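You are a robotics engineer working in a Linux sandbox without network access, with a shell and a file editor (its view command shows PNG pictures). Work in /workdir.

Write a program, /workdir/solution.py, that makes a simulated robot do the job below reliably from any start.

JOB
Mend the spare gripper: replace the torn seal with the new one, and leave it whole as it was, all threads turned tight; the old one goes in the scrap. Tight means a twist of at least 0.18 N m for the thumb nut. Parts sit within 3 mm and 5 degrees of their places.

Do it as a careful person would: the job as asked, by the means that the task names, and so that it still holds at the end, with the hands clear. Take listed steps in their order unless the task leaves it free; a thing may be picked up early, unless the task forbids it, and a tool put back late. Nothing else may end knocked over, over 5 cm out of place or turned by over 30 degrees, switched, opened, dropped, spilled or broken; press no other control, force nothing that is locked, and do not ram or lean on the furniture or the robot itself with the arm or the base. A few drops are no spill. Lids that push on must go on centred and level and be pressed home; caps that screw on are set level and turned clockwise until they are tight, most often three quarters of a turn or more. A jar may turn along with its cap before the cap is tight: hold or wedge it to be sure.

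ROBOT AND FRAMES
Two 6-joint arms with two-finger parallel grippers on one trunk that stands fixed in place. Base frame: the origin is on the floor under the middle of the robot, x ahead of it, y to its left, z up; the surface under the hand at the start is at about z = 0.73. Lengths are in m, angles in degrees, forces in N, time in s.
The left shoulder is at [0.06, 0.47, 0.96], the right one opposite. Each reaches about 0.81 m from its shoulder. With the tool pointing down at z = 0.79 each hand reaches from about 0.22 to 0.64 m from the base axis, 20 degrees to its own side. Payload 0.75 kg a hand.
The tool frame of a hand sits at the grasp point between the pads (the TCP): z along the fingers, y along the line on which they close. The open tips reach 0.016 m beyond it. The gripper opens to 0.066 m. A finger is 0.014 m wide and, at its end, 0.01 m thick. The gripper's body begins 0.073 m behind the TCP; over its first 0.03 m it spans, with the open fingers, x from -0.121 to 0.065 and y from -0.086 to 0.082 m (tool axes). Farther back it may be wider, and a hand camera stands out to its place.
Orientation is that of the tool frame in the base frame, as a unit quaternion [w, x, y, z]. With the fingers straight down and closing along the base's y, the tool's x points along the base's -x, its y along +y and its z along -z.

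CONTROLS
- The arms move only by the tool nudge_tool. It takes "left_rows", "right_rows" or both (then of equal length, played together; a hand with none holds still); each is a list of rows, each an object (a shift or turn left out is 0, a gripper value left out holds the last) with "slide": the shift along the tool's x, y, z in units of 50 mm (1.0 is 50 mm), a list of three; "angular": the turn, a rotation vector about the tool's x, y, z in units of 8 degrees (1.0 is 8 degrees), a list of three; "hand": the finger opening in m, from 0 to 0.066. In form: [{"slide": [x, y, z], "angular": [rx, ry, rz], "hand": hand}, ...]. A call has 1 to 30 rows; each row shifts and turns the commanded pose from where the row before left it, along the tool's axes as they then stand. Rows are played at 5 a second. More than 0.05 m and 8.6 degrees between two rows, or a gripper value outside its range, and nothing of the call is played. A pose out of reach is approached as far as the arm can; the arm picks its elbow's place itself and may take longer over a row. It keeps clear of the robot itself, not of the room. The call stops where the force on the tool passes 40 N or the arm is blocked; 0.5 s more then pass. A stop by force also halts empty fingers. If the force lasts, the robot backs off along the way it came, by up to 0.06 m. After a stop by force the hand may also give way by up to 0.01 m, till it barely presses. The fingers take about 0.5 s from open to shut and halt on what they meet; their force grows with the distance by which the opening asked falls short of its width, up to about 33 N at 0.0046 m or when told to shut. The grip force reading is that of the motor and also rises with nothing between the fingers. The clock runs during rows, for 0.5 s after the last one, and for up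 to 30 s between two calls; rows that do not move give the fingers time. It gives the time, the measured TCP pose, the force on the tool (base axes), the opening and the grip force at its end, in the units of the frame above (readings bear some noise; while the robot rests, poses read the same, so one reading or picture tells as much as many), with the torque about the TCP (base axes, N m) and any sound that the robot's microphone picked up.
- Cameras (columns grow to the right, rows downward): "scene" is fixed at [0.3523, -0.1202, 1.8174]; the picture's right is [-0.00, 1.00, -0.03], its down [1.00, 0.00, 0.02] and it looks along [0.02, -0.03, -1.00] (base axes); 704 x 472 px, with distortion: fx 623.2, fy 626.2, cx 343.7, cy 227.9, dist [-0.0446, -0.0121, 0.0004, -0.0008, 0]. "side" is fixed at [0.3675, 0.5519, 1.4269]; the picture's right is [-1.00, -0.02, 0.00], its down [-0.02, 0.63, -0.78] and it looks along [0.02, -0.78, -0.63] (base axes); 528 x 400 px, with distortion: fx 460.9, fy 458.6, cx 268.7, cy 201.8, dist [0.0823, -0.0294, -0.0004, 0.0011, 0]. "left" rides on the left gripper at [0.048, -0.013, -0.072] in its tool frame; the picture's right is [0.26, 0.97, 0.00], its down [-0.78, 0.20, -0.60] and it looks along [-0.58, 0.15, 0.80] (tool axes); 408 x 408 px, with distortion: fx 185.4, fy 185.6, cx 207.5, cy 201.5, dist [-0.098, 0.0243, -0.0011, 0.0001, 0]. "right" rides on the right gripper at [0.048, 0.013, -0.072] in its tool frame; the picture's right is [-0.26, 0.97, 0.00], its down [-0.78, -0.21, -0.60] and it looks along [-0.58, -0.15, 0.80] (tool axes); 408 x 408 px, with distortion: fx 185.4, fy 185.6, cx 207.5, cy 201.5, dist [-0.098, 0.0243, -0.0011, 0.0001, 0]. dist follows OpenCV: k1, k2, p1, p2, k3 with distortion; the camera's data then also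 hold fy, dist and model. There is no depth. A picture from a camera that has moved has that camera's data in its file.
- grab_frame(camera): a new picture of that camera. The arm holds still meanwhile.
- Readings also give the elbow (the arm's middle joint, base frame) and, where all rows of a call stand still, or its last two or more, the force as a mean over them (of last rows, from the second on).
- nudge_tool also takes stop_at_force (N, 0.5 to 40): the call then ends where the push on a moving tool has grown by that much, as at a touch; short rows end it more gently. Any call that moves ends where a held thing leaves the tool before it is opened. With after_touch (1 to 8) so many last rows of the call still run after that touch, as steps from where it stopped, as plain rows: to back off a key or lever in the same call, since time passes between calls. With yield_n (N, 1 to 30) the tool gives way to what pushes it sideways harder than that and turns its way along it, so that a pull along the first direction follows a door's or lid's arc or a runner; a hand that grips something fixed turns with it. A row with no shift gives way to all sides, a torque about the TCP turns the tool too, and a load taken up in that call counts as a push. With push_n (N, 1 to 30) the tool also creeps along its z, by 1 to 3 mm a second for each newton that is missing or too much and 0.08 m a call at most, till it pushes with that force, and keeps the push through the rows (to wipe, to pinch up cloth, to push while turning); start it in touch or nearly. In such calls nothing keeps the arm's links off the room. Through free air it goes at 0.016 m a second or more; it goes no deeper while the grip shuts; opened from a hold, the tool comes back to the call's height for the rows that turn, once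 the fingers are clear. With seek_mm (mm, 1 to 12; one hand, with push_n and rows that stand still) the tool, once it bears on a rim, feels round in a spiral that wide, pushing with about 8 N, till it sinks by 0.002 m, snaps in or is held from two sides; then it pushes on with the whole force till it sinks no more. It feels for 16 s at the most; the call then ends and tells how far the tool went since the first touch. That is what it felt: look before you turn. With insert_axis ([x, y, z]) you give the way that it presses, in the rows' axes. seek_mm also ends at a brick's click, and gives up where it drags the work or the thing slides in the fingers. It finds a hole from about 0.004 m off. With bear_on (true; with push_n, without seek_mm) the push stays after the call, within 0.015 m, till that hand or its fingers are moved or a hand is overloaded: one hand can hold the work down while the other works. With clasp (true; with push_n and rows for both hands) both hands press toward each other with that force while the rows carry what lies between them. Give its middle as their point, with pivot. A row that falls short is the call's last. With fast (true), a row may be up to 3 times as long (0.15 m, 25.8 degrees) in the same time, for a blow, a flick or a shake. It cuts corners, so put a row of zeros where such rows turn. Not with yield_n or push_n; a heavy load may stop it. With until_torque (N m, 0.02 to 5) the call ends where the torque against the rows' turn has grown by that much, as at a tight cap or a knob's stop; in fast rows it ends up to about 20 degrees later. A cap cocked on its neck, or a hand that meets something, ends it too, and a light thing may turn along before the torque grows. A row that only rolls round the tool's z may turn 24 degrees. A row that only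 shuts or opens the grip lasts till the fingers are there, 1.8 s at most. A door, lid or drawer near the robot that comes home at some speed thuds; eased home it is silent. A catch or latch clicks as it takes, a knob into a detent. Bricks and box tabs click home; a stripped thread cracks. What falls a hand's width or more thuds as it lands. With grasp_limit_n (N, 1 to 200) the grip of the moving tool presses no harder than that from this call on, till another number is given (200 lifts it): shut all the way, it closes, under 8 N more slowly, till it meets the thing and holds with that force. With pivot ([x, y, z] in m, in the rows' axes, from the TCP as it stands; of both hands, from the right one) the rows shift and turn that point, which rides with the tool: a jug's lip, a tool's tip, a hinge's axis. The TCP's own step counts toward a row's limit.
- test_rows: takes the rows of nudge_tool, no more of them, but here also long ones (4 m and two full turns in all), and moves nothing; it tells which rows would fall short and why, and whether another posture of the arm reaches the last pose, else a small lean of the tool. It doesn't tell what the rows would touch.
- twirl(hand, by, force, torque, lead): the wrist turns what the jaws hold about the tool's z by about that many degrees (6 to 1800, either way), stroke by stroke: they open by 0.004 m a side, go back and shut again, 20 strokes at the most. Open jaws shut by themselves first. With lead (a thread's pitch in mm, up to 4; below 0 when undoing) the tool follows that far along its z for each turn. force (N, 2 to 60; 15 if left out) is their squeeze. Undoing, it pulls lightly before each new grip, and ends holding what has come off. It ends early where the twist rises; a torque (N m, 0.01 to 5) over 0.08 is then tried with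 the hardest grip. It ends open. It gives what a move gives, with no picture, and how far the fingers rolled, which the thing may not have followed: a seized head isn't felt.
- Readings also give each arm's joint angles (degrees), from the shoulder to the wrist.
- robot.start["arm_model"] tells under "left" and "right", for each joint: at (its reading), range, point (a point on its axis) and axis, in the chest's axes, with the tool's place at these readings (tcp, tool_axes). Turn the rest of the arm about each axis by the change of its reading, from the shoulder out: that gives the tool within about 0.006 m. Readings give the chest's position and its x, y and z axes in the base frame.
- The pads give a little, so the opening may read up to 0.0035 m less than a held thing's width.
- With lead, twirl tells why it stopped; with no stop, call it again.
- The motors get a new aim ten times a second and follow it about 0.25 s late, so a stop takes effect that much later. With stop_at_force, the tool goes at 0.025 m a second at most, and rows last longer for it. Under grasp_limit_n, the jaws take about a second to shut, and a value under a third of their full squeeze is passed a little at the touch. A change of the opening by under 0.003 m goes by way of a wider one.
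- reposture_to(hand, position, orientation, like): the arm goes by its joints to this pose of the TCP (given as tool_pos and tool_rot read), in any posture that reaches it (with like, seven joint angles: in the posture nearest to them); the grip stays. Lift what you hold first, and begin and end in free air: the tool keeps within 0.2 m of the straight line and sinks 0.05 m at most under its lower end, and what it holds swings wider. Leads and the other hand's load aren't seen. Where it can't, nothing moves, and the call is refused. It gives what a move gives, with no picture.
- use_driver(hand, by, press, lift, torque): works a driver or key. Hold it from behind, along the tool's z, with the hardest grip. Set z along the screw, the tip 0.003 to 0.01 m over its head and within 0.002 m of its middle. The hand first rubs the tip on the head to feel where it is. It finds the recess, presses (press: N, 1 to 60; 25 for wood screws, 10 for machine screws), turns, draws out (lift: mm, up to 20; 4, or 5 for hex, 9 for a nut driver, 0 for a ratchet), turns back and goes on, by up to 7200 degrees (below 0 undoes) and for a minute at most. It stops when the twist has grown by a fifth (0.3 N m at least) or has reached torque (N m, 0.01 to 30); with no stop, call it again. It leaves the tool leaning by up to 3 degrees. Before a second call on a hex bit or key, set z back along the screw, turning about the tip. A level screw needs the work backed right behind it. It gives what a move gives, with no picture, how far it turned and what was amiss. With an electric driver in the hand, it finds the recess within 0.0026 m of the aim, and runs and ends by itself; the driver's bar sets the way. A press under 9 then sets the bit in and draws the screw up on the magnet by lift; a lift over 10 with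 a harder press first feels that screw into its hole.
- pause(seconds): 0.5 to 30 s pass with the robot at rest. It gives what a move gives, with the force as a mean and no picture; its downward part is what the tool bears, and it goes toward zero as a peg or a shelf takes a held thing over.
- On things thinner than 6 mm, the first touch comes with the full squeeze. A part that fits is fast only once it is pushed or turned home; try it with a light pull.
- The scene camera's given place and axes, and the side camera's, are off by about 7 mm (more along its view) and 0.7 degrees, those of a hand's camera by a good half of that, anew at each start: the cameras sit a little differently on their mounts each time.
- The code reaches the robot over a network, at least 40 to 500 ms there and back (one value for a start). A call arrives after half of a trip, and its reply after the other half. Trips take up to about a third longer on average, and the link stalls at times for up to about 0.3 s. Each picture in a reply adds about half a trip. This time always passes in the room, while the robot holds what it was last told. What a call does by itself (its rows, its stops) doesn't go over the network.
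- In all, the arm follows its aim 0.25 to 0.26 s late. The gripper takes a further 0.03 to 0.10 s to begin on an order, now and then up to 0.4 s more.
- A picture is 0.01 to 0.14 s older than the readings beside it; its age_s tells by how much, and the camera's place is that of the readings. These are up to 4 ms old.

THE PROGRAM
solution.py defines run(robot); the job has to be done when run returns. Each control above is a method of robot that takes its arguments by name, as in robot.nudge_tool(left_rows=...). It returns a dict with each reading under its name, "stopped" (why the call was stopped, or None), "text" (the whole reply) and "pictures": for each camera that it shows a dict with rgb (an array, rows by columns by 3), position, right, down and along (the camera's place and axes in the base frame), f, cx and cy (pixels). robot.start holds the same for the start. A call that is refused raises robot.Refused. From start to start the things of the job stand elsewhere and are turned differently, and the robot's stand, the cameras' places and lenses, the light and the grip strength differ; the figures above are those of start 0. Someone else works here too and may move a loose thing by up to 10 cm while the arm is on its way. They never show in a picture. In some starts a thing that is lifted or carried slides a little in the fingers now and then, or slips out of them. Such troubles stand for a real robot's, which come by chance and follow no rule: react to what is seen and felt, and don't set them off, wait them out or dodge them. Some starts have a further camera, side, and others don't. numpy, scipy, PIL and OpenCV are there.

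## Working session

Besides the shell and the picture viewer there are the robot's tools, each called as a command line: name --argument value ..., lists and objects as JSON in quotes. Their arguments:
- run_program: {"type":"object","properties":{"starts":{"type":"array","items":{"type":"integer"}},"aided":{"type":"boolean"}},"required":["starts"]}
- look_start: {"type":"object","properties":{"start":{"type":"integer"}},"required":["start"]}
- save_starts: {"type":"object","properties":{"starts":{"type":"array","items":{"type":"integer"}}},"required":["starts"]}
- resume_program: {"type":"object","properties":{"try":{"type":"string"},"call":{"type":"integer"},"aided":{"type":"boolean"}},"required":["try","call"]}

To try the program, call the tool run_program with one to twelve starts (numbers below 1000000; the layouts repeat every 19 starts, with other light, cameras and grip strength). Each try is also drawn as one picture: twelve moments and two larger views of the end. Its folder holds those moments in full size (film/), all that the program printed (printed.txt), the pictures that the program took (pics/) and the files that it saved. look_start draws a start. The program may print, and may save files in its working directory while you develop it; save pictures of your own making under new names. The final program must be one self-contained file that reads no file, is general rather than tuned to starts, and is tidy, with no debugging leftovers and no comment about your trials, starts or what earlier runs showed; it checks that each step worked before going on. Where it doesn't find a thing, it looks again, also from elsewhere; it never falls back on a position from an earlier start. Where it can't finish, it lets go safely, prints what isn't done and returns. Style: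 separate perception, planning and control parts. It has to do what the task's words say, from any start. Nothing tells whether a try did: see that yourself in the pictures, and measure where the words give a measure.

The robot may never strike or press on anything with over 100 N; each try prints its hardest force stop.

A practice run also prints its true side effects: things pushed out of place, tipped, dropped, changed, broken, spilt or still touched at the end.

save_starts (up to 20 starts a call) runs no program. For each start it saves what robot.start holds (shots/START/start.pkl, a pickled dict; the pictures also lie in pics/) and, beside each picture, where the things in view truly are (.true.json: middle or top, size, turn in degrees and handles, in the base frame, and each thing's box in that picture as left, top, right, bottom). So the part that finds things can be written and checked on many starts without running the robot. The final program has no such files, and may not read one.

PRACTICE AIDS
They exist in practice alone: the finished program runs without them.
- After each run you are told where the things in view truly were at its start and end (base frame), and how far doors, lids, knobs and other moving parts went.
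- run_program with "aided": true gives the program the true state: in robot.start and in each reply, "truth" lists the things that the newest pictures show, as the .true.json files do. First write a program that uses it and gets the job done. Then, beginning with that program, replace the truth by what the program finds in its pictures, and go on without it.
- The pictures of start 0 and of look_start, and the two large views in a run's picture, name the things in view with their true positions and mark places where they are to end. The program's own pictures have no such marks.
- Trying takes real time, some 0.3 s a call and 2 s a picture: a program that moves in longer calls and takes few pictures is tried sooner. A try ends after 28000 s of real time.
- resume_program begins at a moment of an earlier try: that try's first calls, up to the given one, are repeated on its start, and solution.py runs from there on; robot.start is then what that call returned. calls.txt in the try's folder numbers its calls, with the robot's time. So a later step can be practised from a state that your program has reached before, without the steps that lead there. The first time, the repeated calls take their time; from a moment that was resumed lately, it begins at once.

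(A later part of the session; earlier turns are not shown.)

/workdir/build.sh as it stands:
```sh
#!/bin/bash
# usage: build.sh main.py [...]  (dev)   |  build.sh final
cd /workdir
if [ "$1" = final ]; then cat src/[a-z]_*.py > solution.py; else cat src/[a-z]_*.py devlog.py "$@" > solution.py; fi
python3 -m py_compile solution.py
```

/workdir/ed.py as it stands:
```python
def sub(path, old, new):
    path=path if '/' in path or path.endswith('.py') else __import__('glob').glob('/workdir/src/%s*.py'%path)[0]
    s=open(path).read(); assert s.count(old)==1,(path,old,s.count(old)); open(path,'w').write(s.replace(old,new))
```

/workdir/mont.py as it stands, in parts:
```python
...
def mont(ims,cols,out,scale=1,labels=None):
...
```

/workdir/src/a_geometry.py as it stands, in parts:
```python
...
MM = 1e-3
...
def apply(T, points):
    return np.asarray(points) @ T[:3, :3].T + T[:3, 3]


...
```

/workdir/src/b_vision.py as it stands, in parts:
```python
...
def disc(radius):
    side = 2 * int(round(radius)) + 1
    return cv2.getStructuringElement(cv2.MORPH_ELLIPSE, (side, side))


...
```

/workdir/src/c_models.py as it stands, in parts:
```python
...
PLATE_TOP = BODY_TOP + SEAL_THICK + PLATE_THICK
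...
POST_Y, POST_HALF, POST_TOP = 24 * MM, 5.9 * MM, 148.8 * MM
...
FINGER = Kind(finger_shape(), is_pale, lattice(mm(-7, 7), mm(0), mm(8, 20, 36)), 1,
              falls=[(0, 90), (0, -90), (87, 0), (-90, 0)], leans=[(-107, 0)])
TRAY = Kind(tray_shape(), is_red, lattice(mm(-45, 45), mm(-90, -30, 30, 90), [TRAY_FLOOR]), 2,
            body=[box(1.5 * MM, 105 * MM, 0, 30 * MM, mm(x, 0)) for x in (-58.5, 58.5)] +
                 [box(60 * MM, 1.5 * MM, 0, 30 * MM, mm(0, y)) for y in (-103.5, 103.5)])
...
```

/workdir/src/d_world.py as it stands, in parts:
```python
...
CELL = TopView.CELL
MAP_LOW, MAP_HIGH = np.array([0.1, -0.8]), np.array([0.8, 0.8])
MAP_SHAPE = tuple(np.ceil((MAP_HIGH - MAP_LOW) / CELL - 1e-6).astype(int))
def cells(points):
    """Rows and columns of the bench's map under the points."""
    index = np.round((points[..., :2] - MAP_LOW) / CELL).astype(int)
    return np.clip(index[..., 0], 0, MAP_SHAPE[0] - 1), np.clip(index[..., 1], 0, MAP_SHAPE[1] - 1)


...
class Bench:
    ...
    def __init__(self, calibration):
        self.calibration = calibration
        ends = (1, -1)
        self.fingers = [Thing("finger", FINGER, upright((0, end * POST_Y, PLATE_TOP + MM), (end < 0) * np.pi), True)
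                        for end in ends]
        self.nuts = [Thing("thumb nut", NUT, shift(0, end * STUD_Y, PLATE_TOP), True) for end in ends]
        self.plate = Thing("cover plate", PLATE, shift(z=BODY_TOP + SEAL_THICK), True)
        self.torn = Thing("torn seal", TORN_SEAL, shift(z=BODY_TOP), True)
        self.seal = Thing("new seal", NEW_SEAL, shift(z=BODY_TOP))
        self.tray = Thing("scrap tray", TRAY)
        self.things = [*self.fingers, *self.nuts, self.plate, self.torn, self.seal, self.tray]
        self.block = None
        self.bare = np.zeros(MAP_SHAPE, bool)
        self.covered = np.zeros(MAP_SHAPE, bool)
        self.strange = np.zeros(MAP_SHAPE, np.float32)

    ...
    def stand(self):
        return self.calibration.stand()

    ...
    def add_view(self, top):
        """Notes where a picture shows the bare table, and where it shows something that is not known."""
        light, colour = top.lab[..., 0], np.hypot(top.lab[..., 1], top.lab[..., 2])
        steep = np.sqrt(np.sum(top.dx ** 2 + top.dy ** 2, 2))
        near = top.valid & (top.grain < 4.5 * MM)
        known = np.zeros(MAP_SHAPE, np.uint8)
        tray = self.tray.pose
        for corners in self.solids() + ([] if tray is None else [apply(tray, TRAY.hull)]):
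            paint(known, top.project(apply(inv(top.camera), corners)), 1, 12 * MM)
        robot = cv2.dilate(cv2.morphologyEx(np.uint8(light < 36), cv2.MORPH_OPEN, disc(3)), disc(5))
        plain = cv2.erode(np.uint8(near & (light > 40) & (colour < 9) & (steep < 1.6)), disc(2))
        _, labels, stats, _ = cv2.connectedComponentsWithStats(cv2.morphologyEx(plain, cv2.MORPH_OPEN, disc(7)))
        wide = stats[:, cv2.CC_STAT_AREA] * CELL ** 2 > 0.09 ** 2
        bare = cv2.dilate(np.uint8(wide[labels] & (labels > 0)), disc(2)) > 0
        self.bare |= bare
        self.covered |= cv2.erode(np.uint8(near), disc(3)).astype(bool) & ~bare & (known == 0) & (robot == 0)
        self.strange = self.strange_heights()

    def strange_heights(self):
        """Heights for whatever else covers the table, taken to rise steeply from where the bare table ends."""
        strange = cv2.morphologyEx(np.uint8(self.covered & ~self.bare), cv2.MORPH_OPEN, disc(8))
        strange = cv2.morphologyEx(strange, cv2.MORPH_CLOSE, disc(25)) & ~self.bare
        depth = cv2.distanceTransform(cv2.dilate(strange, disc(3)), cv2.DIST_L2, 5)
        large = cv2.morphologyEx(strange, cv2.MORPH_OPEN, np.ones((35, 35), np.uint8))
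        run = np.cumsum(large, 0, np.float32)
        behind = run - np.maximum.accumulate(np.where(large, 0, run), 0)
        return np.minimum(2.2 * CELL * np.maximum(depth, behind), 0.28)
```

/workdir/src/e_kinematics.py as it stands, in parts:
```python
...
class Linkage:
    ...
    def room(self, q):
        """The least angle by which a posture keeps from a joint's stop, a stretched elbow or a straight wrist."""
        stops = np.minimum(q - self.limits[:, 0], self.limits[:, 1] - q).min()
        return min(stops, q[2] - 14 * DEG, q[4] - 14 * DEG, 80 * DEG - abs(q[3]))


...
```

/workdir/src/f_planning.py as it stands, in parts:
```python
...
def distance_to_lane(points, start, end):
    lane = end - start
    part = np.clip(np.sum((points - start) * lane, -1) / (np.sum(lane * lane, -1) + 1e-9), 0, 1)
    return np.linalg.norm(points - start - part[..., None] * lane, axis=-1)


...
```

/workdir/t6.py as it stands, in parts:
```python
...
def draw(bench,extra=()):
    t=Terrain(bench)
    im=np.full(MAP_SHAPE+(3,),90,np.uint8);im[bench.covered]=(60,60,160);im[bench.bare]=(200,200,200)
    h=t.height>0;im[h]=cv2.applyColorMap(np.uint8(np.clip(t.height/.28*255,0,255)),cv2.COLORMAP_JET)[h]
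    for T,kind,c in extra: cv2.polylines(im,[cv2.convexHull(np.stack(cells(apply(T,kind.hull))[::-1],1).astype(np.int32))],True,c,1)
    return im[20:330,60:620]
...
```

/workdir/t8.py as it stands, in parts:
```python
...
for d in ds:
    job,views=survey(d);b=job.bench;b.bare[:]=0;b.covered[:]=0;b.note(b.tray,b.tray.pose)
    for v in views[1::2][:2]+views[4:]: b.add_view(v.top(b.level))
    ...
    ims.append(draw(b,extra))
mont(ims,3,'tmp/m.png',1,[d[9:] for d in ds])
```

View /workdir/tmp/m.png

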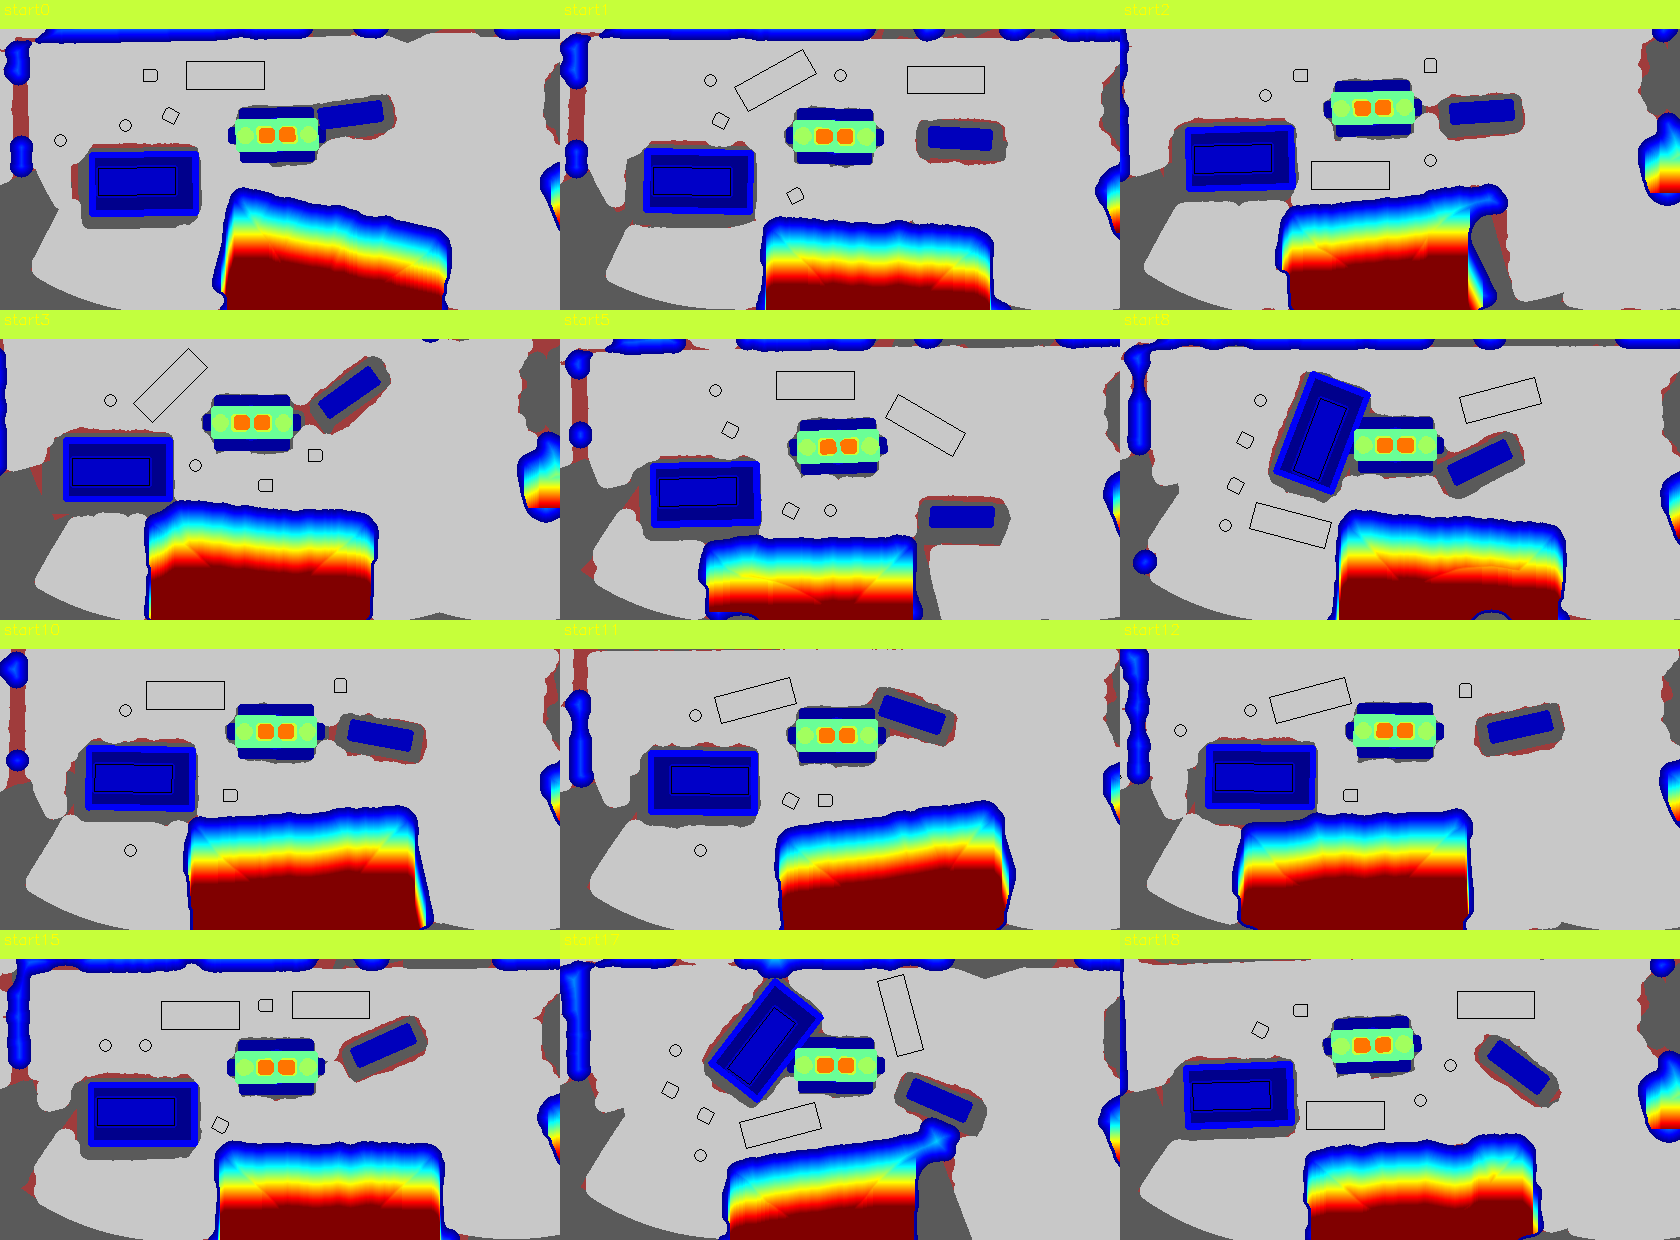

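```bash
cd /workdir && python3 - <<'EOF'
from ed import sub
sub('d_world','''    hull = cv2.convexHull(np.round(np.clip(pixels, -3000, 3000)).astype(np.int32))
    cv2.fillConvexPoly(image, hull, value)
    cv2.polylines(image, [hull], True, value, max(1, round(2 * margin / CELL)))
''','''    angles = np.arange(8) * np.pi / 4
    grown = np.clip(pixels, -3000, 3000)[:, None] + margin / CELL * np.c_[np.cos(angles), np.sin(angles)]
    cv2.fillConvexPoly(image, cv2.convexHull(np.round(16 * grown.reshape(-1, 2)).astype(np.int32)), value, shift=4)
''')
sub('f_planning','''margin=4 * MM):
        self.level''','''margin=3.5 * MM):
        self.level''')
sub('f_planning','np.stack(cells(apply(bench.tray.pose, TRAY.hull))[::-1], 1)','map_pixels(apply(bench.tray.pose, TRAY.hull))')
sub('f_planning','np.stack(cells(corners)[::-1], 1)','map_pixels(corners)')
sub('d_world','''def paint(''','''def map_pixels(points):
    return ((points[:, :2] - MAP_LOW) / CELL)[:, ::-1]


def paint(''')
sub('f_planning','''        self.empty = cv2.distanceTransform(np.uint8(bench.bare & (self.height == 0)), cv2.DIST_L2, 5) * CELL
''','''        self.empty, self.airy = (cv2.distanceTransform(np.uint8(free), cv2.DIST_L2, 5) * CELL
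                                 for free in (bench.bare & (self.height == 0), self.height < 70 * MM))
''')
sub('f_planning','''    cost = 0.5 * (out + np.linalg.norm(spots - near[:2], axis=1)) + 3 * np.maximum(0.16 - out, 0)
''','''    cost = (0.5 if kind.slab else 0.25) * (out + np.linalg.norm(spots - near[:2], axis=1))
''')
sub('f_planning','''                there, sizes = place[:2, 3], np.minimum([kind.radius, other.kind.radius], 0.06)
                away = np.minimum(distance_to_lane(spots, home, there), distance_to_lane(there, home, spots))
                cost += (3 if FINGER in (kind, other.kind) else 0.5) * np.maximum(sizes.max() + 35 * MM - away, 0)
                cost += 6 * np.maximum(sizes.sum() + 50 * MM - np.linalg.norm(spots - there, axis=1), 0)
''','''                there, sizes = place[:2, 3], np.minimum([kind.radius, other.kind.radius], 0.06)
                tall = (kind is FINGER) != (other.kind is FINGER)
                away = np.minimum(distance_to_lane(spots, home, there), distance_to_lane(there, home, spots))
                cost += (2 if tall else 0.5) * np.maximum(sizes.max() + 35 * MM - away, 0)
                cost += 6 * np.maximum(sizes.sum() + (80 if tall else 45) * MM - np.linalg.norm(spots - there, axis=1), 0)
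''')
sub('f_planning','''+ 3 * np.maximum(55 * MM - room[usable], 0)
''','''+ 3 * np.maximum(55 * MM - room[usable], 0)
    costs += 3 * np.maximum(0.115 - terrain.airy[cells(spots)], 0)
''')
sub('f_planning','15 if thing.kind.radius > 0.05 else 30','15 if thing.kind.slab else 30')
sub('d_zeyes','heights = [POST_TOP] if kind.radius > 0.05 else [PLATE_TOP]','heights = [POST_TOP] if kind.slab else [PLATE_TOP]')
sub('c_models','''        self.alike =''','''        self.slab = self.radius > 0.05
        self.alike =''')
sub('f_planning','yield cost + 8 * short, T','yield cost + 16 * short, T')
sub('f_planning','cost + 12 * short','cost + 6 * short')
EOF
timeout 400 python3 t8.py
```

```text
start0 coR c0.29 l0 o0 d4 1.1s | toR c0.04 l0 o0 d4 0.5s | neR c0.05 l3 o0 d9 0.0s | coR c0.07 l0 o0 d-1 0.0s max 2.4
start1 coR c0.26 l0 o0 d4 2.6s | toR c0.04 l0 o0 d4 0.5s | neL c0.36 l3 o0 d3 1.8s | neR c0.14 l0 o0 d-0 0.1s | coR c0.06 l0 o0 d-0 0.0s max 3.1
start2 coR c0.28 l0 o0 d4 0.8s | toR c0.05 l0 o0 d4 0.5s | neR c0.08 l11 o0 d9 0.0s | coR c0.07 l0 o0 d-1 0.0s max 2.3
start3 coR c0.47 l0 o0 d4 1.1s | toR c0.05 l0 o0 d4 0.4s | neR c0.00 l0 o0 d9 0.0s | coR c0.14 l0 o0 d-0 0.1s max 2.0
start5 coR c0.25 l0 o0 d4 3.9s | toR c0.04 l0 o0 d4 0.5s | neL c0.66 l2 o-35 d4 3.4s | neR c0.16 l0 o0 d-0 0.1s | coR c0.07 l0 o0 d-0 0.0s max 3.9
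start8 coR c0.42 l0 o0 d4 2.6s | toR c0.32 l0 o50 d4 12.3s | neL c0.40 l2 o0 d3 1.2s | neR c0.13 l0 o0 d-1 0.1s | coR c0.08 l0 o0 d-1 0.0s max 12.3
start10 coR c0.41 l0 o0 d4 0.9s | toR c0.04 l0 o0 d4 0.4s | neR c0.18 l22 o-0 d3 0.1s | coR c0.13 l0 o0 d-0 0.0s max 3.0
start11 coR c0.34 l0 o0 d4 0.7s | toR c0.04 l0 o0 d4 0.5s | neR c0.01 l0 o0 d9 0.0s | coR c0.09 l0 o0 d-1 0.0s max 2.1
start12 coR c0.54 l0 o0 d4 1.3s | toR c0.04 l0 o0 d4 0.4s | neL c0.65 l2 o-20 d3 3.8s | neR c0.16 l10 o-0 d-2 0.1s | coR c0.14 l0 o0 d-1 0.0s max 4.4
start15 coR c0.28 l0 o0 d4 1.5s | toR c0.04 l0 o0 d4 0.5s | neL c0.42 l3 o10 d4 0.5s | neR c0.15 l10 o0 d-2 0.1s | coR c0.07 l0 o0 d-1 0.0s max 2.4
start17 coR c0.41 l0 o0 d4 2.8s | toR c0.31 l0 o-50 d4 12.6s | neL c0.53 l0 o-10 d-1 1.0s | neR c0.14 l0 o0 d-0 0.1s | coR c0.09 l0 o0 d-0 0.0s max 12.6
start18 coR c0.27 l0 o0 d4 2.5s | toR c0.05 l0 o0 d4 0.4s | neL c0.36 l0 o0 d4 4.0s | neR c0.11 l0 o0 d-1 0.1s | coR c0.06 l0 o0 d-1 0.0s max 4.0
```

View /workdir/tmp/m.png

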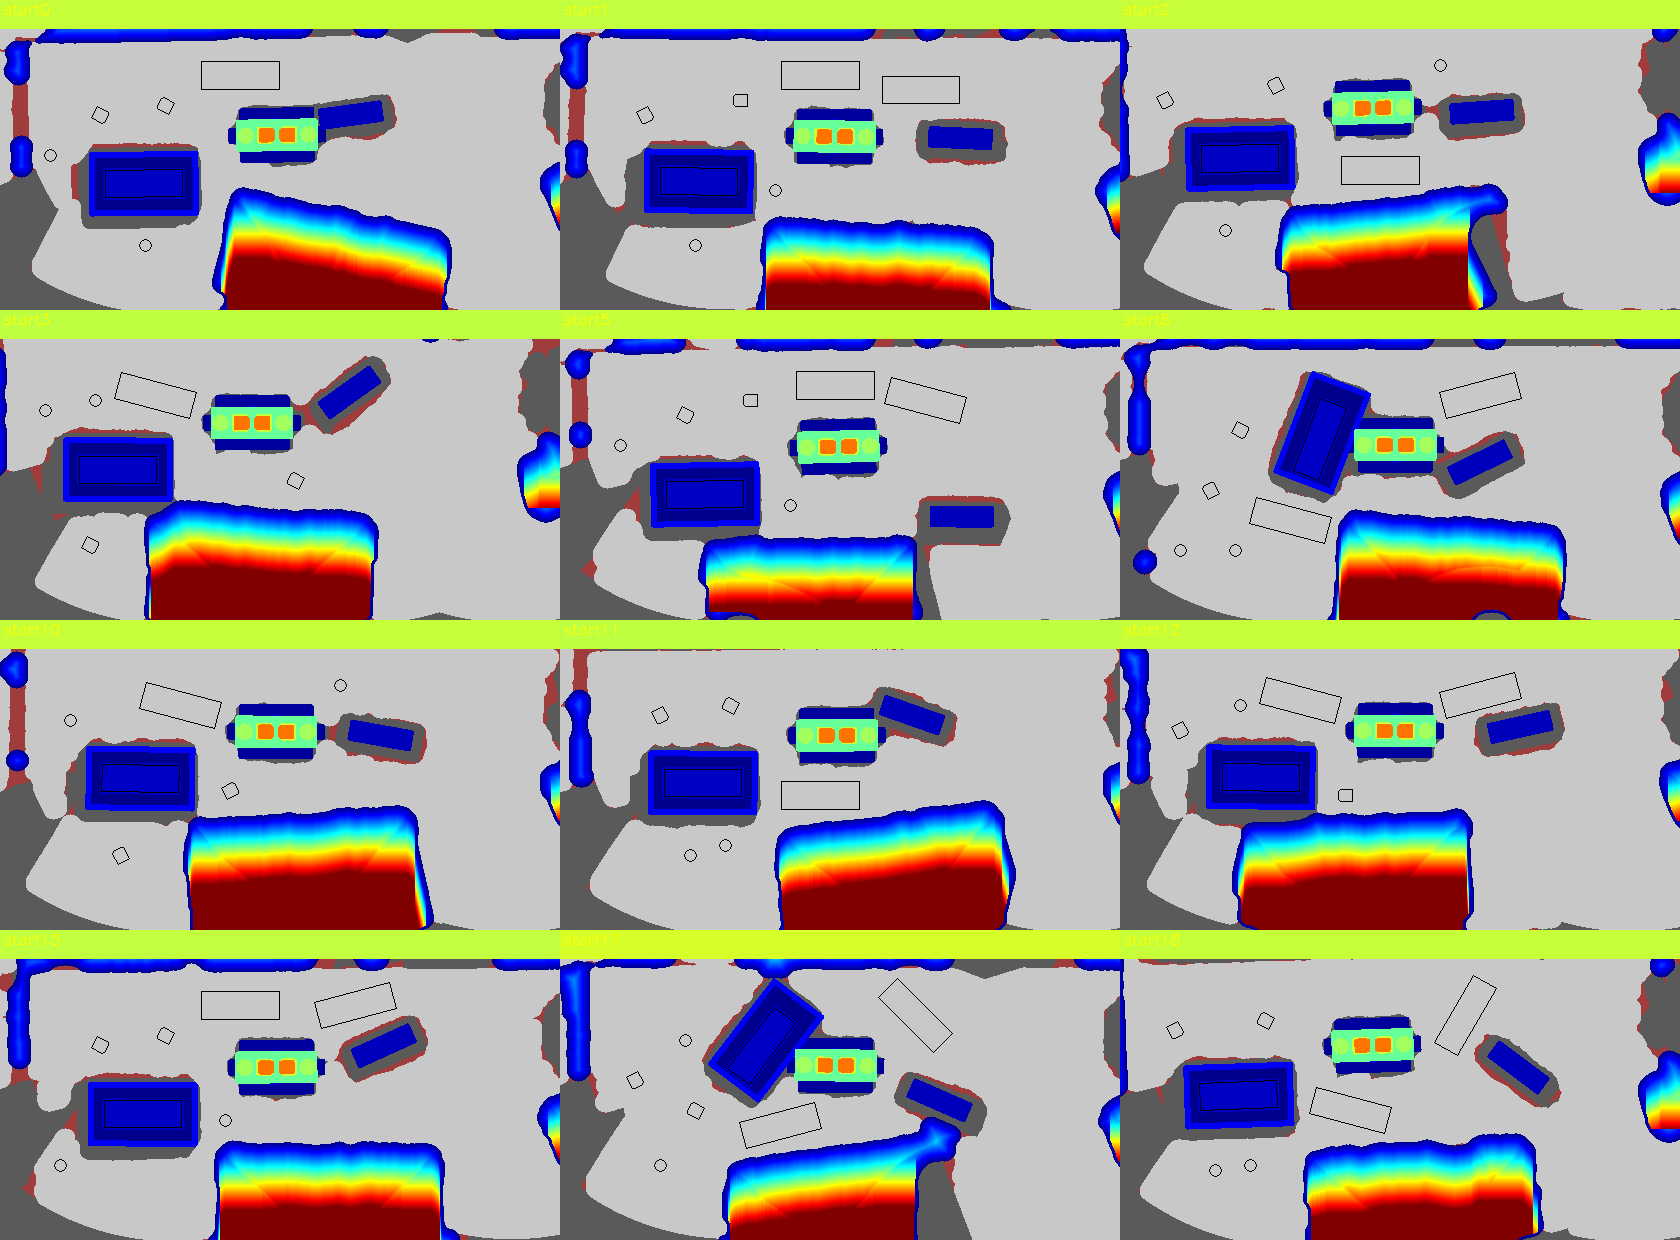

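```bash
cd /workdir && python3 - <<'EOF'
from ed import sub
sub('d_world','''        self.bare |= bare
        self.covered |= cv2.erode(np.uint8(near), disc(3)).astype(bool) & ~bare & (known == 0) & (robot == 0)
''','''        self.plain |= bare
        self.seen |= cv2.erode(np.uint8(near), disc(3)).astype(bool) & (known == 0) & (robot == 0)
        _, labels, stats, _ = cv2.connectedComponentsWithStats(np.uint8(self.plain | (known > 0)))
        self.bare = self.plain & (labels == labels[cells(self.stand[:3, 3])])
''')
sub('d_world','''        self.bare = np.zeros(MAP_SHAPE, bool)
        self.covered = np.zeros(MAP_SHAPE, bool)
''','''        self.seen, self.plain, self.bare = np.zeros((3, *MAP_SHAPE), bool)
''')
sub('d_world','np.uint8(self.covered & ~self.bare)','np.uint8(self.seen & ~self.bare)')
sub('d_world','''        bare = cv2.dilate(np.uint8(wide[labels] & (labels > 0)), disc(2)) > 0
        self.plain |= bare
''','''        self.plain |= cv2.dilate(np.uint8(wide[labels] & (labels > 0)), disc(2)) > 0
''')
sub('d_world','''        _, labels, stats, _ = cv2.connectedComponentsWithStats(np.uint8(self.plain | (known > 0)))
        self.bare = self.plain & (labels == labels[cells(self.stand[:3, 3])])
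''','''        _, labels, stats, _ = cv2.connectedComponentsWithStats(np.uint8(self.plain))
        self.bare = labels == np.argmax(np.r_[-1, stats[1:, cv2.CC_STAT_AREA]])
''')
sub('f_planning','''(out + np.linalg.norm(spots - near[:2], axis=1))
''','''(out + np.linalg.norm(spots - near[:2], axis=1)) + np.maximum(out - 0.33, 0)
''')
sub('f_planning','(80 if tall else 45) * MM','(80 if tall and (kind.slab or other.kind.slab) else 45) * MM')
sub('t6.py','im[bench.covered]','im[bench.seen]')
sub('t8.py','b.bare[:]=0;b.covered[:]=0;','')
sub('t8.py',"mont(ims,3,'tmp/m.png',1,","mont(ims,4,'tmp/m.png',.6,")
EOF
timeout 400 python3 t8.py | grep -c NONE; ./build.sh
```

```text
0
```

View /workdir/tmp/m.png

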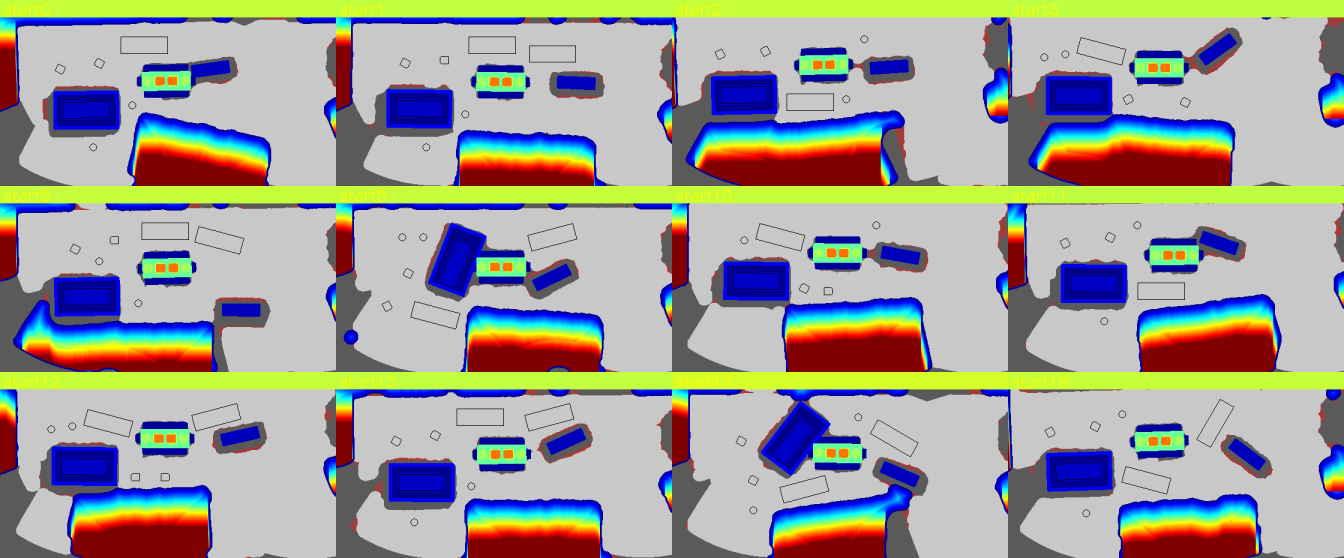

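```bash
cd /workdir && python3 - <<'EOF'
from ed import sub
sub('d_world','''        _, labels, stats, _ = cv2.connectedComponentsWithStats(np.uint8(self.plain))
        self.bare = labels == np.argmax(np.r_[-1, stats[1:, cv2.CC_STAT_AREA]])
''','''        labels = cv2.connectedComponents(np.uint8(self.plain | (known > 0)))[1]
        self.bare |= self.plain & (labels == np.bincount(labels[self.plain], minlength=1).argmax())
''')
EOF
./build.sh
```

```text
(no output)
```

run_program --starts '[7]' --aided true

```text
start 7: the program ran to its end; ended at 798 s after 351 calls; force stops 0; side effects: none; picture: runs/016_start7/film.png
truly, at the start (base frame, m): seal middle [0.496, 0.031, 0.749], turned -80.0 degrees; cover plate middle [0.364, -0.13, 0.856], turned -90.0 degrees; thumb nut middle [0.364, -0.067, 0.869], turned -90.0 degrees; gripper finger middle [0.364, -0.107, 0.901], turned -90.0 degrees; thumb nut middle [0.364, -0.193, 0.869], turned -90.0 degrees; gripper finger middle [0.364, -0.153, 0.901], turned 90.0 degrees; torn seal middle [0.364, -0.13, 0.847], turned -90.0 degrees; scrap top [0.454, -0.4, 0.733], turned -90.0 degrees; seal block middle [0.496, 0.031, 0.737], turned -80.0 degrees; scrap tray middle [0.454, -0.4, 0.745], turned -90.0 degrees; leaflet middle [0.663, -0.054, 0.863], turned -91.0 degrees
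truly, at the end (base frame, m): seal middle [0.496, 0.031, 0.749], turned -80.0 degrees; cover plate middle [0.491, -0.165, 0.734], turned -90.0 degrees; thumb nut middle [0.286, -0.246, 0.738], turned 2.0 degrees; gripper finger middle [0.324, -0.317, 0.769], turned -151.0 degrees; thumb nut middle [0.352, -0.447, 0.738], turned -75.0 degrees; gripper finger middle [0.62, -0.387, 0.769], turned 60.0 degrees; torn seal middle [0.6, -0.528, 0.735], turned -120.0 degrees; scrap top [0.454, -0.4, 0.733], turned -90.0 degrees; beaker middle [0.464, 0.445, 0.771], turned 90.0 degrees; scrap tray middle [0.454, -0.4, 0.745], turned -90.0 degrees
trying again: the finger is not where it was
trying again: the finger is not where it was
trying again: the scrap tray is not where it was
trying again: the scrap tray is not where it was
trying again: the jaws did not close well on the torn seal
trying again: the scrap tray is not where it was
trying again: the scrap tray is not where it was
trying again: the scrap tray is not where it was
trying again: the jaws did not close well on the torn seal
trying again: the scrap tray is not where it was
trying again: the scrap tray is not where it was
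trying again: the scrap tray is not where it was
trying again: the scrap tray is not where it was
stopped: the torn seal could not be brought to the tray
not done: torn seal to the tray
not done: new seal to the seat
not done: cover plate to the seat
not done: thumb nut to the seat
not done: thumb nut to the seat
not done: finger to the seat
not done: finger to the seat
```

```bash
cd /workdir; grep -v "roll \|grip " runs/016_start7/dev.txt | cut -c1-190 | sed -n '14,125p'
```

```text
  16   45 BRING finger table
  16   45  plan right  cost 0.23 from (356.6 -106.6 127.8 yaw 1 tilt 0) tool (356.6 -109.6 177.8 yaw 91 lean 0) to (311.3 -319.3 -4.2 yaw -60 tilt 0) tool (308.7 -320.8 45.8 yaw 30 lean 0) 0
  17   56   went left (299.0 353.0 320.9 yaw 0 lean 1) miss [-1.04  0.45  0.86] F [-0.2  0.1  0.1]
  18   60   went right (356.4 -109.4 244.6 yaw 91 lean 0) miss [-0.28  0.19 -3.25] F [-0.9  0.6 -1.2]
  19   60   stand p8 right True m0.84/n512 innov [-0.9 0.0 0.2 | -0.1 0.1 0.1] 0.3s
  19   60   locate p8 finger None m0.81/n131 expected (356.3 -106.9 127.5 yaw 1 tilt 0) true-bel [7.66 1.31 4.23] tilt 0
  23   69   settle True 2 miss [0.6 -0.5 0.2 | -0.1 0.2 -0.6]
  25   76   ! None pop
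  25   76   went right (312.5 -321.4 46.9 yaw 30 lean 1) miss [ 4.17 -0.42  4.75] F [-0.3 -0.9  8. ]
  25   76   let go (315.9 -319.2 -3.4 yaw -60 tilt 1) F [-0.3 -0.9  8. ]
  28   80   locate p9 finger None m0.81/n128 expected (315.9 -319.2 -3.4 yaw -60 tilt 1) true-bel [9.72 3.32 3.14] tilt 0
  28   80 >>> trying again: the finger is not where it was
  29   84   went right (316.5 -319.4 195.9 yaw -0 lean 0) miss [ 0.58 -0.17  0.34] F [ 0.1  0.1 -1. ]
  30   84   search p10 finger (False,) (318.5 -319.9 -12.0 yaw -59 tilt 0) m0.84/n122 m0.47/n177 m0.52/n155 true-bel [ 6.69  3.67 11.73] tilt 0 4.9s
  30   84 CHECKPOINT 01
  30   84 BRING finger table
  30   84  plan right  cost 0.35 from (356.9 -154.9 127.5 yaw -179 tilt 0) tool (356.9 -151.9 177.5 yaw -89 lean 0) to (609.3 -391.3 -4.5 yaw 150 tilt 0) tool (610.8 -388.7 45.5 yaw -120 lea
  31   94   went right (356.8 -153.2 246.1 yaw -89 lean 1) miss [-0.13 -1.3  -1.37] F [-3.7 -4.  -2.2]
  32   94   stand p11 right True m0.91/n500 innov [1.1 1.2 0.3 | -0.1 -0.3 -0.1] 0.2s
  32   94   locate p11 finger None m0.78/n137 expected (356.7 -154.5 128.4 yaw -179 tilt 0) true-bel [7.31 0.02 3.4 ] tilt 0
  35  101   settle True 1 miss [0.4 -1.1 -0.7 | -0.3 0.6 -0.6]
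  37  108   ! None pop
  37  108   went right (612.2 -387.5 42.7 yaw -120 lean 1) miss [1.86 1.97 1.77] F [-5.   0.5  2.6]
  37  108   let go (611.0 -388.7 -6.7 yaw 150 tilt 1) F [-5.   0.5  2.6]
  40  112   locate p12 finger None m0.76/n140 expected (611.0 -388.7 -6.7 yaw 150 tilt 1) true-bel [8.16 0.92 6.47] tilt 0
  40  112 >>> trying again: the finger is not where it was
  41  118   went right (612.0 -387.9 194.8 yaw -0 lean 1) miss [ 0.92  0.79 -1.56] F [6.8 1.  1.3]
  42  118   search p13 finger (False,) (612.7 -390.4 -7.1 yaw 151 tilt 0) m0.87/n108 m0.68/n114 m0.52/n154 true-bel [6.56 2.15 6.82] tilt 0 6.2s
  42  118 CHECKPOINT 02
  42  118 BRING thumb nut table
  42  118  plan right  cost 0.43 from (355.8 -67.5 127.4 yaw 1 tilt 0) tool (355.8 -67.5 146.5 yaw 61 lean 0) to (270.0 -250.0 -3.6 yaw 90 tilt 0) tool (270.0 -250.0 15.5 yaw -0 lean 0) 4.1s
  43  133   went right (355.5 -67.9 189.6 yaw 61 lean 0) miss [-0.24 -0.41  0.25] F [-0.3 -0.3 -0.8]
  44  133   stand p14 right True m0.82/n366 innov [-1.0 -0.1 0.8 | 0.1 0.1 0.0] 0.2s
  44  133   locate p14 thumb nut (355.9 -67.7 125.8 yaw 0 tilt 0) m0.86/n44 [0.7 0.4 -1.2 | 0.0 0.0 -0.3] true-bel [8.12 0.69 5.19] tilt 0
  60  169   settle True 1 miss [-0.6 -0.6 0.1 | -0.3 0.6 -0.1]
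  66  182   settle True 2 miss [0.1 -0.5 1.3 | -0.3 0.3 -0.0]
  71  193   settle True 1 miss [0.2 -0.6 1.0 | -0.5 0.7 -0.0]
  76  204   settle True 1 miss [-0.3 0.5 -0.2 | -0.1 0.5 0.1]
  84  225   sink -8.0 tool (356.5 -67.7 159.1 yaw -153 lean 1) part  F [ 2.4  4.  -1. ] w 24.3
  87  236   went right (273.8 -249.4 16.8 yaw -0 lean 0) miss [3.79 0.64 5.27] F [-4.1 -1.8  6.2]
  87  236   let go (273.9 -249.4 -2.4 yaw 90 tilt 0) F [-4.1 -1.8  6.2]
  90  240   locate p15 thumb nut (275.5 -249.4 -1.9 yaw 0 tilt 0) m0.93/n44 [0.0 -1.6 0.5 | 0.4 0.3 -89.8] true-bel [10.48  3.36  1.87] tilt 0
  90  240 CHECKPOINT 03
  90  240 BRING thumb nut table
  90  240  plan right  cost 0.47 from (355.7 -194.1 127.0 yaw 0 tilt 0) tool (355.7 -194.1 146.2 yaw -60 lean 0) to (340.0 -450.0 -4.0 yaw 0 tilt 0) tool (340.0 -450.0 15.2 yaw -90 lean 0) 1
  91  245   went right (355.7 -195.1 186.2 yaw -60 lean 0) miss [-0.01 -1.06 -2.78] F [ 0.6 -0.4 -0.1]
  92  245   stand p16 right True m0.92/n269 innov [1.3 1.3 0.2 | 0.1 -0.2 -0.2] 0.2s
  92  245   locate p16 thumb nut (355.7 -194.0 127.8 yaw 0 tilt 0) m0.93/n44 [0.1 -0.6 -0.7 | 0.0 0.0 -0.1] true-bel [8.31 0.99 3.23] tilt 0
  94  249   settle True 1 miss [-1.2 -1.2 2.0 | -0.6 0.8 0.2]
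 118  302   settle False 2 miss [-0.4 -0.4 1.6 | 0.0 -0.2 0.6]
 123  314   settle True 1 miss [0.3 -0.1 1.4 | 0.2 -0.3 0.1]
 128  325   settle True 1 miss [0.4 -0.5 -0.5 | -0.5 0.2 0.2]
 132  335   sink -8.0 tool (357.4 -193.7 161.2 yaw -164 lean 1) part  F [3.  2.  0.5] w 24.6
 135  348   went right (344.4 -448.3 14.8 yaw -90 lean 0) miss [4.39 1.73 1.15] F [-2.9 -0.5  3.8]
 135  348   let go (344.4 -448.1 -6.8 yaw 0 tilt 0) F [-2.9 -0.5  3.8]
 138  352   locate p17 thumb nut (343.6 -448.6 -3.2 yaw 0 tilt 0) m0.91/n44 [-0.8 -0.4 3.7 | -0.5 0.0 -0.2] true-bel [8.42 1.56 3.16] tilt 0
 138  352 CHECKPOINT 04
 138  352 BRING cover plate table
 138  352  plan right  cost 0.32 from (355.5 -130.3 119.4 yaw 0 tilt 0) tool (355.5 -130.3 131.9 yaw -90 lean 0) to (480.0 -170.0 0.9 yaw 0 tilt 0) tool (480.0 -170.0 13.4 yaw -90 lean 0) 3.
 139  360   went right (355.4 -133.2 176.2 yaw -90 lean 0) miss [-0.07 -2.83  1.76] F [-1.4 -1.  -0.6]
 140  360   stand p18 right True m0.86/n414 innov [1.1 0.1 0.3 | 0.2 0.2 -0.0] 0.2s
 140  360   locate p18 cover plate (355.1 -130.4 120.0 yaw 0 tilt 0) m0.81/n309 [-0.2 0.0 0.1 | 0.0 0.0 -0.0] true-bel [8.95 0.42 1.5 ] tilt 0
 144  368   settle False 2 miss [0.0 0.2 1.6 | 0.3 -0.3 0.1]
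 146  375   went right (481.8 -165.3 12.9 yaw -90 lean 0) miss [1.75 4.54 1.85] F [1.3 0.4 3.6]
 146  375   let go (481.7 -165.4 -1.2 yaw 0 tilt 0) F [1.3 0.4 3.6]
 149  378   locate p19 cover plate (481.2 -165.6 -3.5 yaw 0 tilt 0) m1.00/n319 [-0.5 -0.2 -2.3 | -0.3 -0.0 0.0] true-bel [9.78 0.58 2.98] tilt 0
 149  378 CHECKPOINT 05
 149  378 BRING torn seal tray
 149  378  plan right  cost 0.85 from (355.2 -130.4 109.9 yaw 0 tilt 0) tool (355.2 -130.4 122.4 yaw -90 lean 0) to (580.0 -530.0 1.4 yaw -15 tilt 0) tool (580.0 -530.0 13.9 yaw -105 lean 0)
 150  413   went right (355.1 -130.8 169.7 yaw -89 lean 1) miss [-0.13 -0.38  3.78] F [-0.5 -0.9 -0.7]
 151  413   stand p20 right True m0.89/n410 innov [0.4 0.3 0.3 | -0.1 -0.1 0.1] 0.2s
 151  413   locate p20 torn seal (355.0 -130.5 110.3 yaw 0 tilt 0) m0.88/n286 [-0.2 -0.1 0.1 | 0.0 0.0 -0.2] true-bel [8.03 0.51 1.7 ] tilt 0
 156  427   went right (584.2 -522.4 11.8 yaw -105 lean 1) miss [4.   6.94 1.88] F [-6.3  1.7  3.3]
 156  427   let go (584.0 -522.8 -0.8 yaw -15 tilt 1) F [-6.3  1.7  3.3]
 159  431   locate p21 torn seal (582.8 -523.0 -4.9 yaw -15 tilt 0) m1.00/n334 [-1.1 -0.6 -4.2 | -1.0 -0.2 -0.4] true-bel [9.25 0.04 4.92] tilt 0
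 159  431  plan right final cost 0.05 from (582.8 -523.0 -1.8 yaw -15 tilt 0) tool (582.8 -523.0 14.7 yaw -105 lean 0) to (451.2 -399.9 1.2 yaw 0 tilt 0) tool (451.2 -399.9 17.7 yaw -90 lean
 160  433   went right (586.0 -518.5 54.0 yaw -105 lean 1) miss [ 3.26  4.55 -0.21] F [-1.3  1.  -1.8]
 161  433   locate p22 torn seal (582.9 -522.9 -4.9 yaw -15 tilt 0) m1.00/n330 [0.1 0.1 0.0 | 0.0 0.0 0.0] true-bel [ 9.13 -0.07  4.89] tilt 0
 165  440   settle False 3 miss [3.3 3.8 4.0 | 0.4 -0.3 -0.2]
 168  445   settle False 2 miss [5.1 2.2 5.2 | 0.4 -0.5 0.1]
 170  451   went right (393.4 -394.6 98.0 yaw -89 lean 1) miss [2.22 1.97 5.04] F [ 0.2  1.  -1.9]
 171  451   locate p23 scrap tray None m1.00/n24 expected (451.2 -399.9 -4.2 yaw 0 tilt 0) true-bel [ 2.76 -0.14  4.17] tilt 0
 171  451 >>> trying again: the scrap tray is not where it was
 173  456   went right (594.5 -524.5 18.3 yaw -120 lean 0) miss [2.66 2.36 2.36] F [-7.7  0.1  2.6]
 173  456   let go (592.6 -527.5 -3.5 yaw -30 tilt 0) F [-7.7  0.1  2.6]
 176  460   locate p24 torn seal (591.7 -526.7 -5.0 yaw -30 tilt 0) m1.00/n329 [-1.2 0.3 -1.5 | -0.2 -0.3 -0.1] true-bel [ 9.28 -0.3   4.97] tilt 0
 177  466   went right (452.1 -400.9 203.6 yaw 0 lean 1) miss [ 0.91 -1.08  5.47] F [-0.6 -0.9 -0.9]
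 178  466   search p25 scrap tray (False,) (446.7 -400.8 -3.7 yaw 0 tilt 0) m0.97/n160 m0.51/n159 m0.50/n159 true-bel [7.26 0.75 3.73] tilt 0 1.4s
 178  466  plan right final cost 0.09 from (591.7 -526.7 -1.8 yaw -30 tilt 0) tool (591.7 -526.7 14.7 yaw 60 lean 0) to (446.7 -400.8 1.7 yaw 0 tilt 0) tool (446.7 -400.8 18.2 yaw 90 lean 0)
 179  471   went right (594.2 -524.8 54.2 yaw 60 lean 0) miss [2.45 1.94 0.02] F [ 4.7 -1.3  0. ]
 180  471   locate p26 torn seal (593.9 -526.2 -4.9 yaw -30 tilt 0) m0.99/n315 [1.6 1.5 0.1 | 0.0 0.0 0.0] true-bel [ 7.15 -0.84  4.91] tilt 0
 184  478   settle False 3 miss [3.3 1.8 3.2 | 0.2 -0.4 0.1]
 187  483   settle False 2 miss [6.0 1.3 5.7 | 0.0 -0.6 0.0]
 189  489   went right (388.4 -396.7 99.0 yaw 91 lean 1) miss [1.69 0.12 5.14] F [-0.3 -0.5 -1.8]
 190  489   locate p27 scrap tray None m1.00/n34 expected (446.7 -400.8 -1.8 yaw 0 tilt 0) true-bel [7.26 0.75 1.84] tilt 0
 190  489 >>> trying again: the scrap tray is not where it was
 192  494   went right (596.1 -525.7 17.5 yaw 60 lean 0) miss [4.04 0.67 1.2 ] F [ 6.4 -1.8  2.7]
 192  494   let go (594.1 -529.3 -4.7 yaw -30 tilt 0) F [ 6.4 -1.8  2.7]
 195  498   locate p28 torn seal (594.1 -529.4 -4.6 yaw -31 tilt 0) m1.00/n299 [0.1 -0.1 0.1 | -0.1 0.0 -0.4] true-bel [ 6.9  -0.56  4.57] tilt 0
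 196  502   went right (447.4 -402.4 204.3 yaw 0 lean 1) miss [ 0.65 -1.65  6.12] F [ 2.2  1.  -0.3]
 197  502   search p29 scrap tray (False,) (446.6 -401.1 -3.7 yaw 0 tilt 0) m0.97/n155 m0.52/n153 m0.48/n157 true-bel [7.44 1.12 3.69] tilt 0 1.2s
 197  502  plan right final cost 0.09 from (594.1 -529.4 -1.8 yaw -31 tilt 0) tool (594.1 -529.4 14.7 yaw 59 lean 0) to (446.6 -401.1 1.7 yaw 0 tilt 0) tool (446.6 -401.1 18.2 yaw 90 lean 0)
 198  507   went right (597.8 -528.1 54.4 yaw 60 lean 0) miss [3.65 1.33 0.28] F [-1.8 -0.3 -0.5]
 199  507   locate p30 torn seal (593.9 -529.6 -4.8 yaw -31 tilt 0) m1.00/n312 [-0.1 -0.2 -0.3 | 0.0 0.0 0.0] true-bel [ 7.09 -0.43  4.83] tilt 0
 203  514   settle False 3 miss [4.6 0.0 3.4 | 0.1 -0.6 0.2]
 206  519   settle False 2 miss [6.4 0.4 10.6 | 0.0 -1.0 0.3]
 207  520 >>> trying again: the jaws did not close well on the torn seal
 209  524  plan right final cost 0.06 from (593.9 -529.6 -1.8 yaw -31 tilt 0) tool (593.9 -529.6 14.7 yaw 59 lean 0) to (446.6 -401.1 1.7 yaw 0 tilt 0) tool (446.6 -401.1 18.2 yaw 90 lean 0)
 210  526   went right (598.9 -529.2 58.4 yaw 60 lean 1) miss [5.01 0.32 4.21] F [-2.1  1.1  0.1]
 211  526   locate p31 torn seal (594.2 -529.5 -4.8 yaw -31 tilt 0) m0.99/n312 [0.2 0.2 0.0 | 0.0 0.0 -0.0] true-bel [ 6.78 -0.47  4.8 ] tilt 0
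 215  533   settle False 3 miss [4.0 -0.1 4.8 | -0.1 -0.4 0.1]
 218  538   settle False 2 miss [6.7 1.2 5.9 | -0.1 -0.7 -0.1]
```

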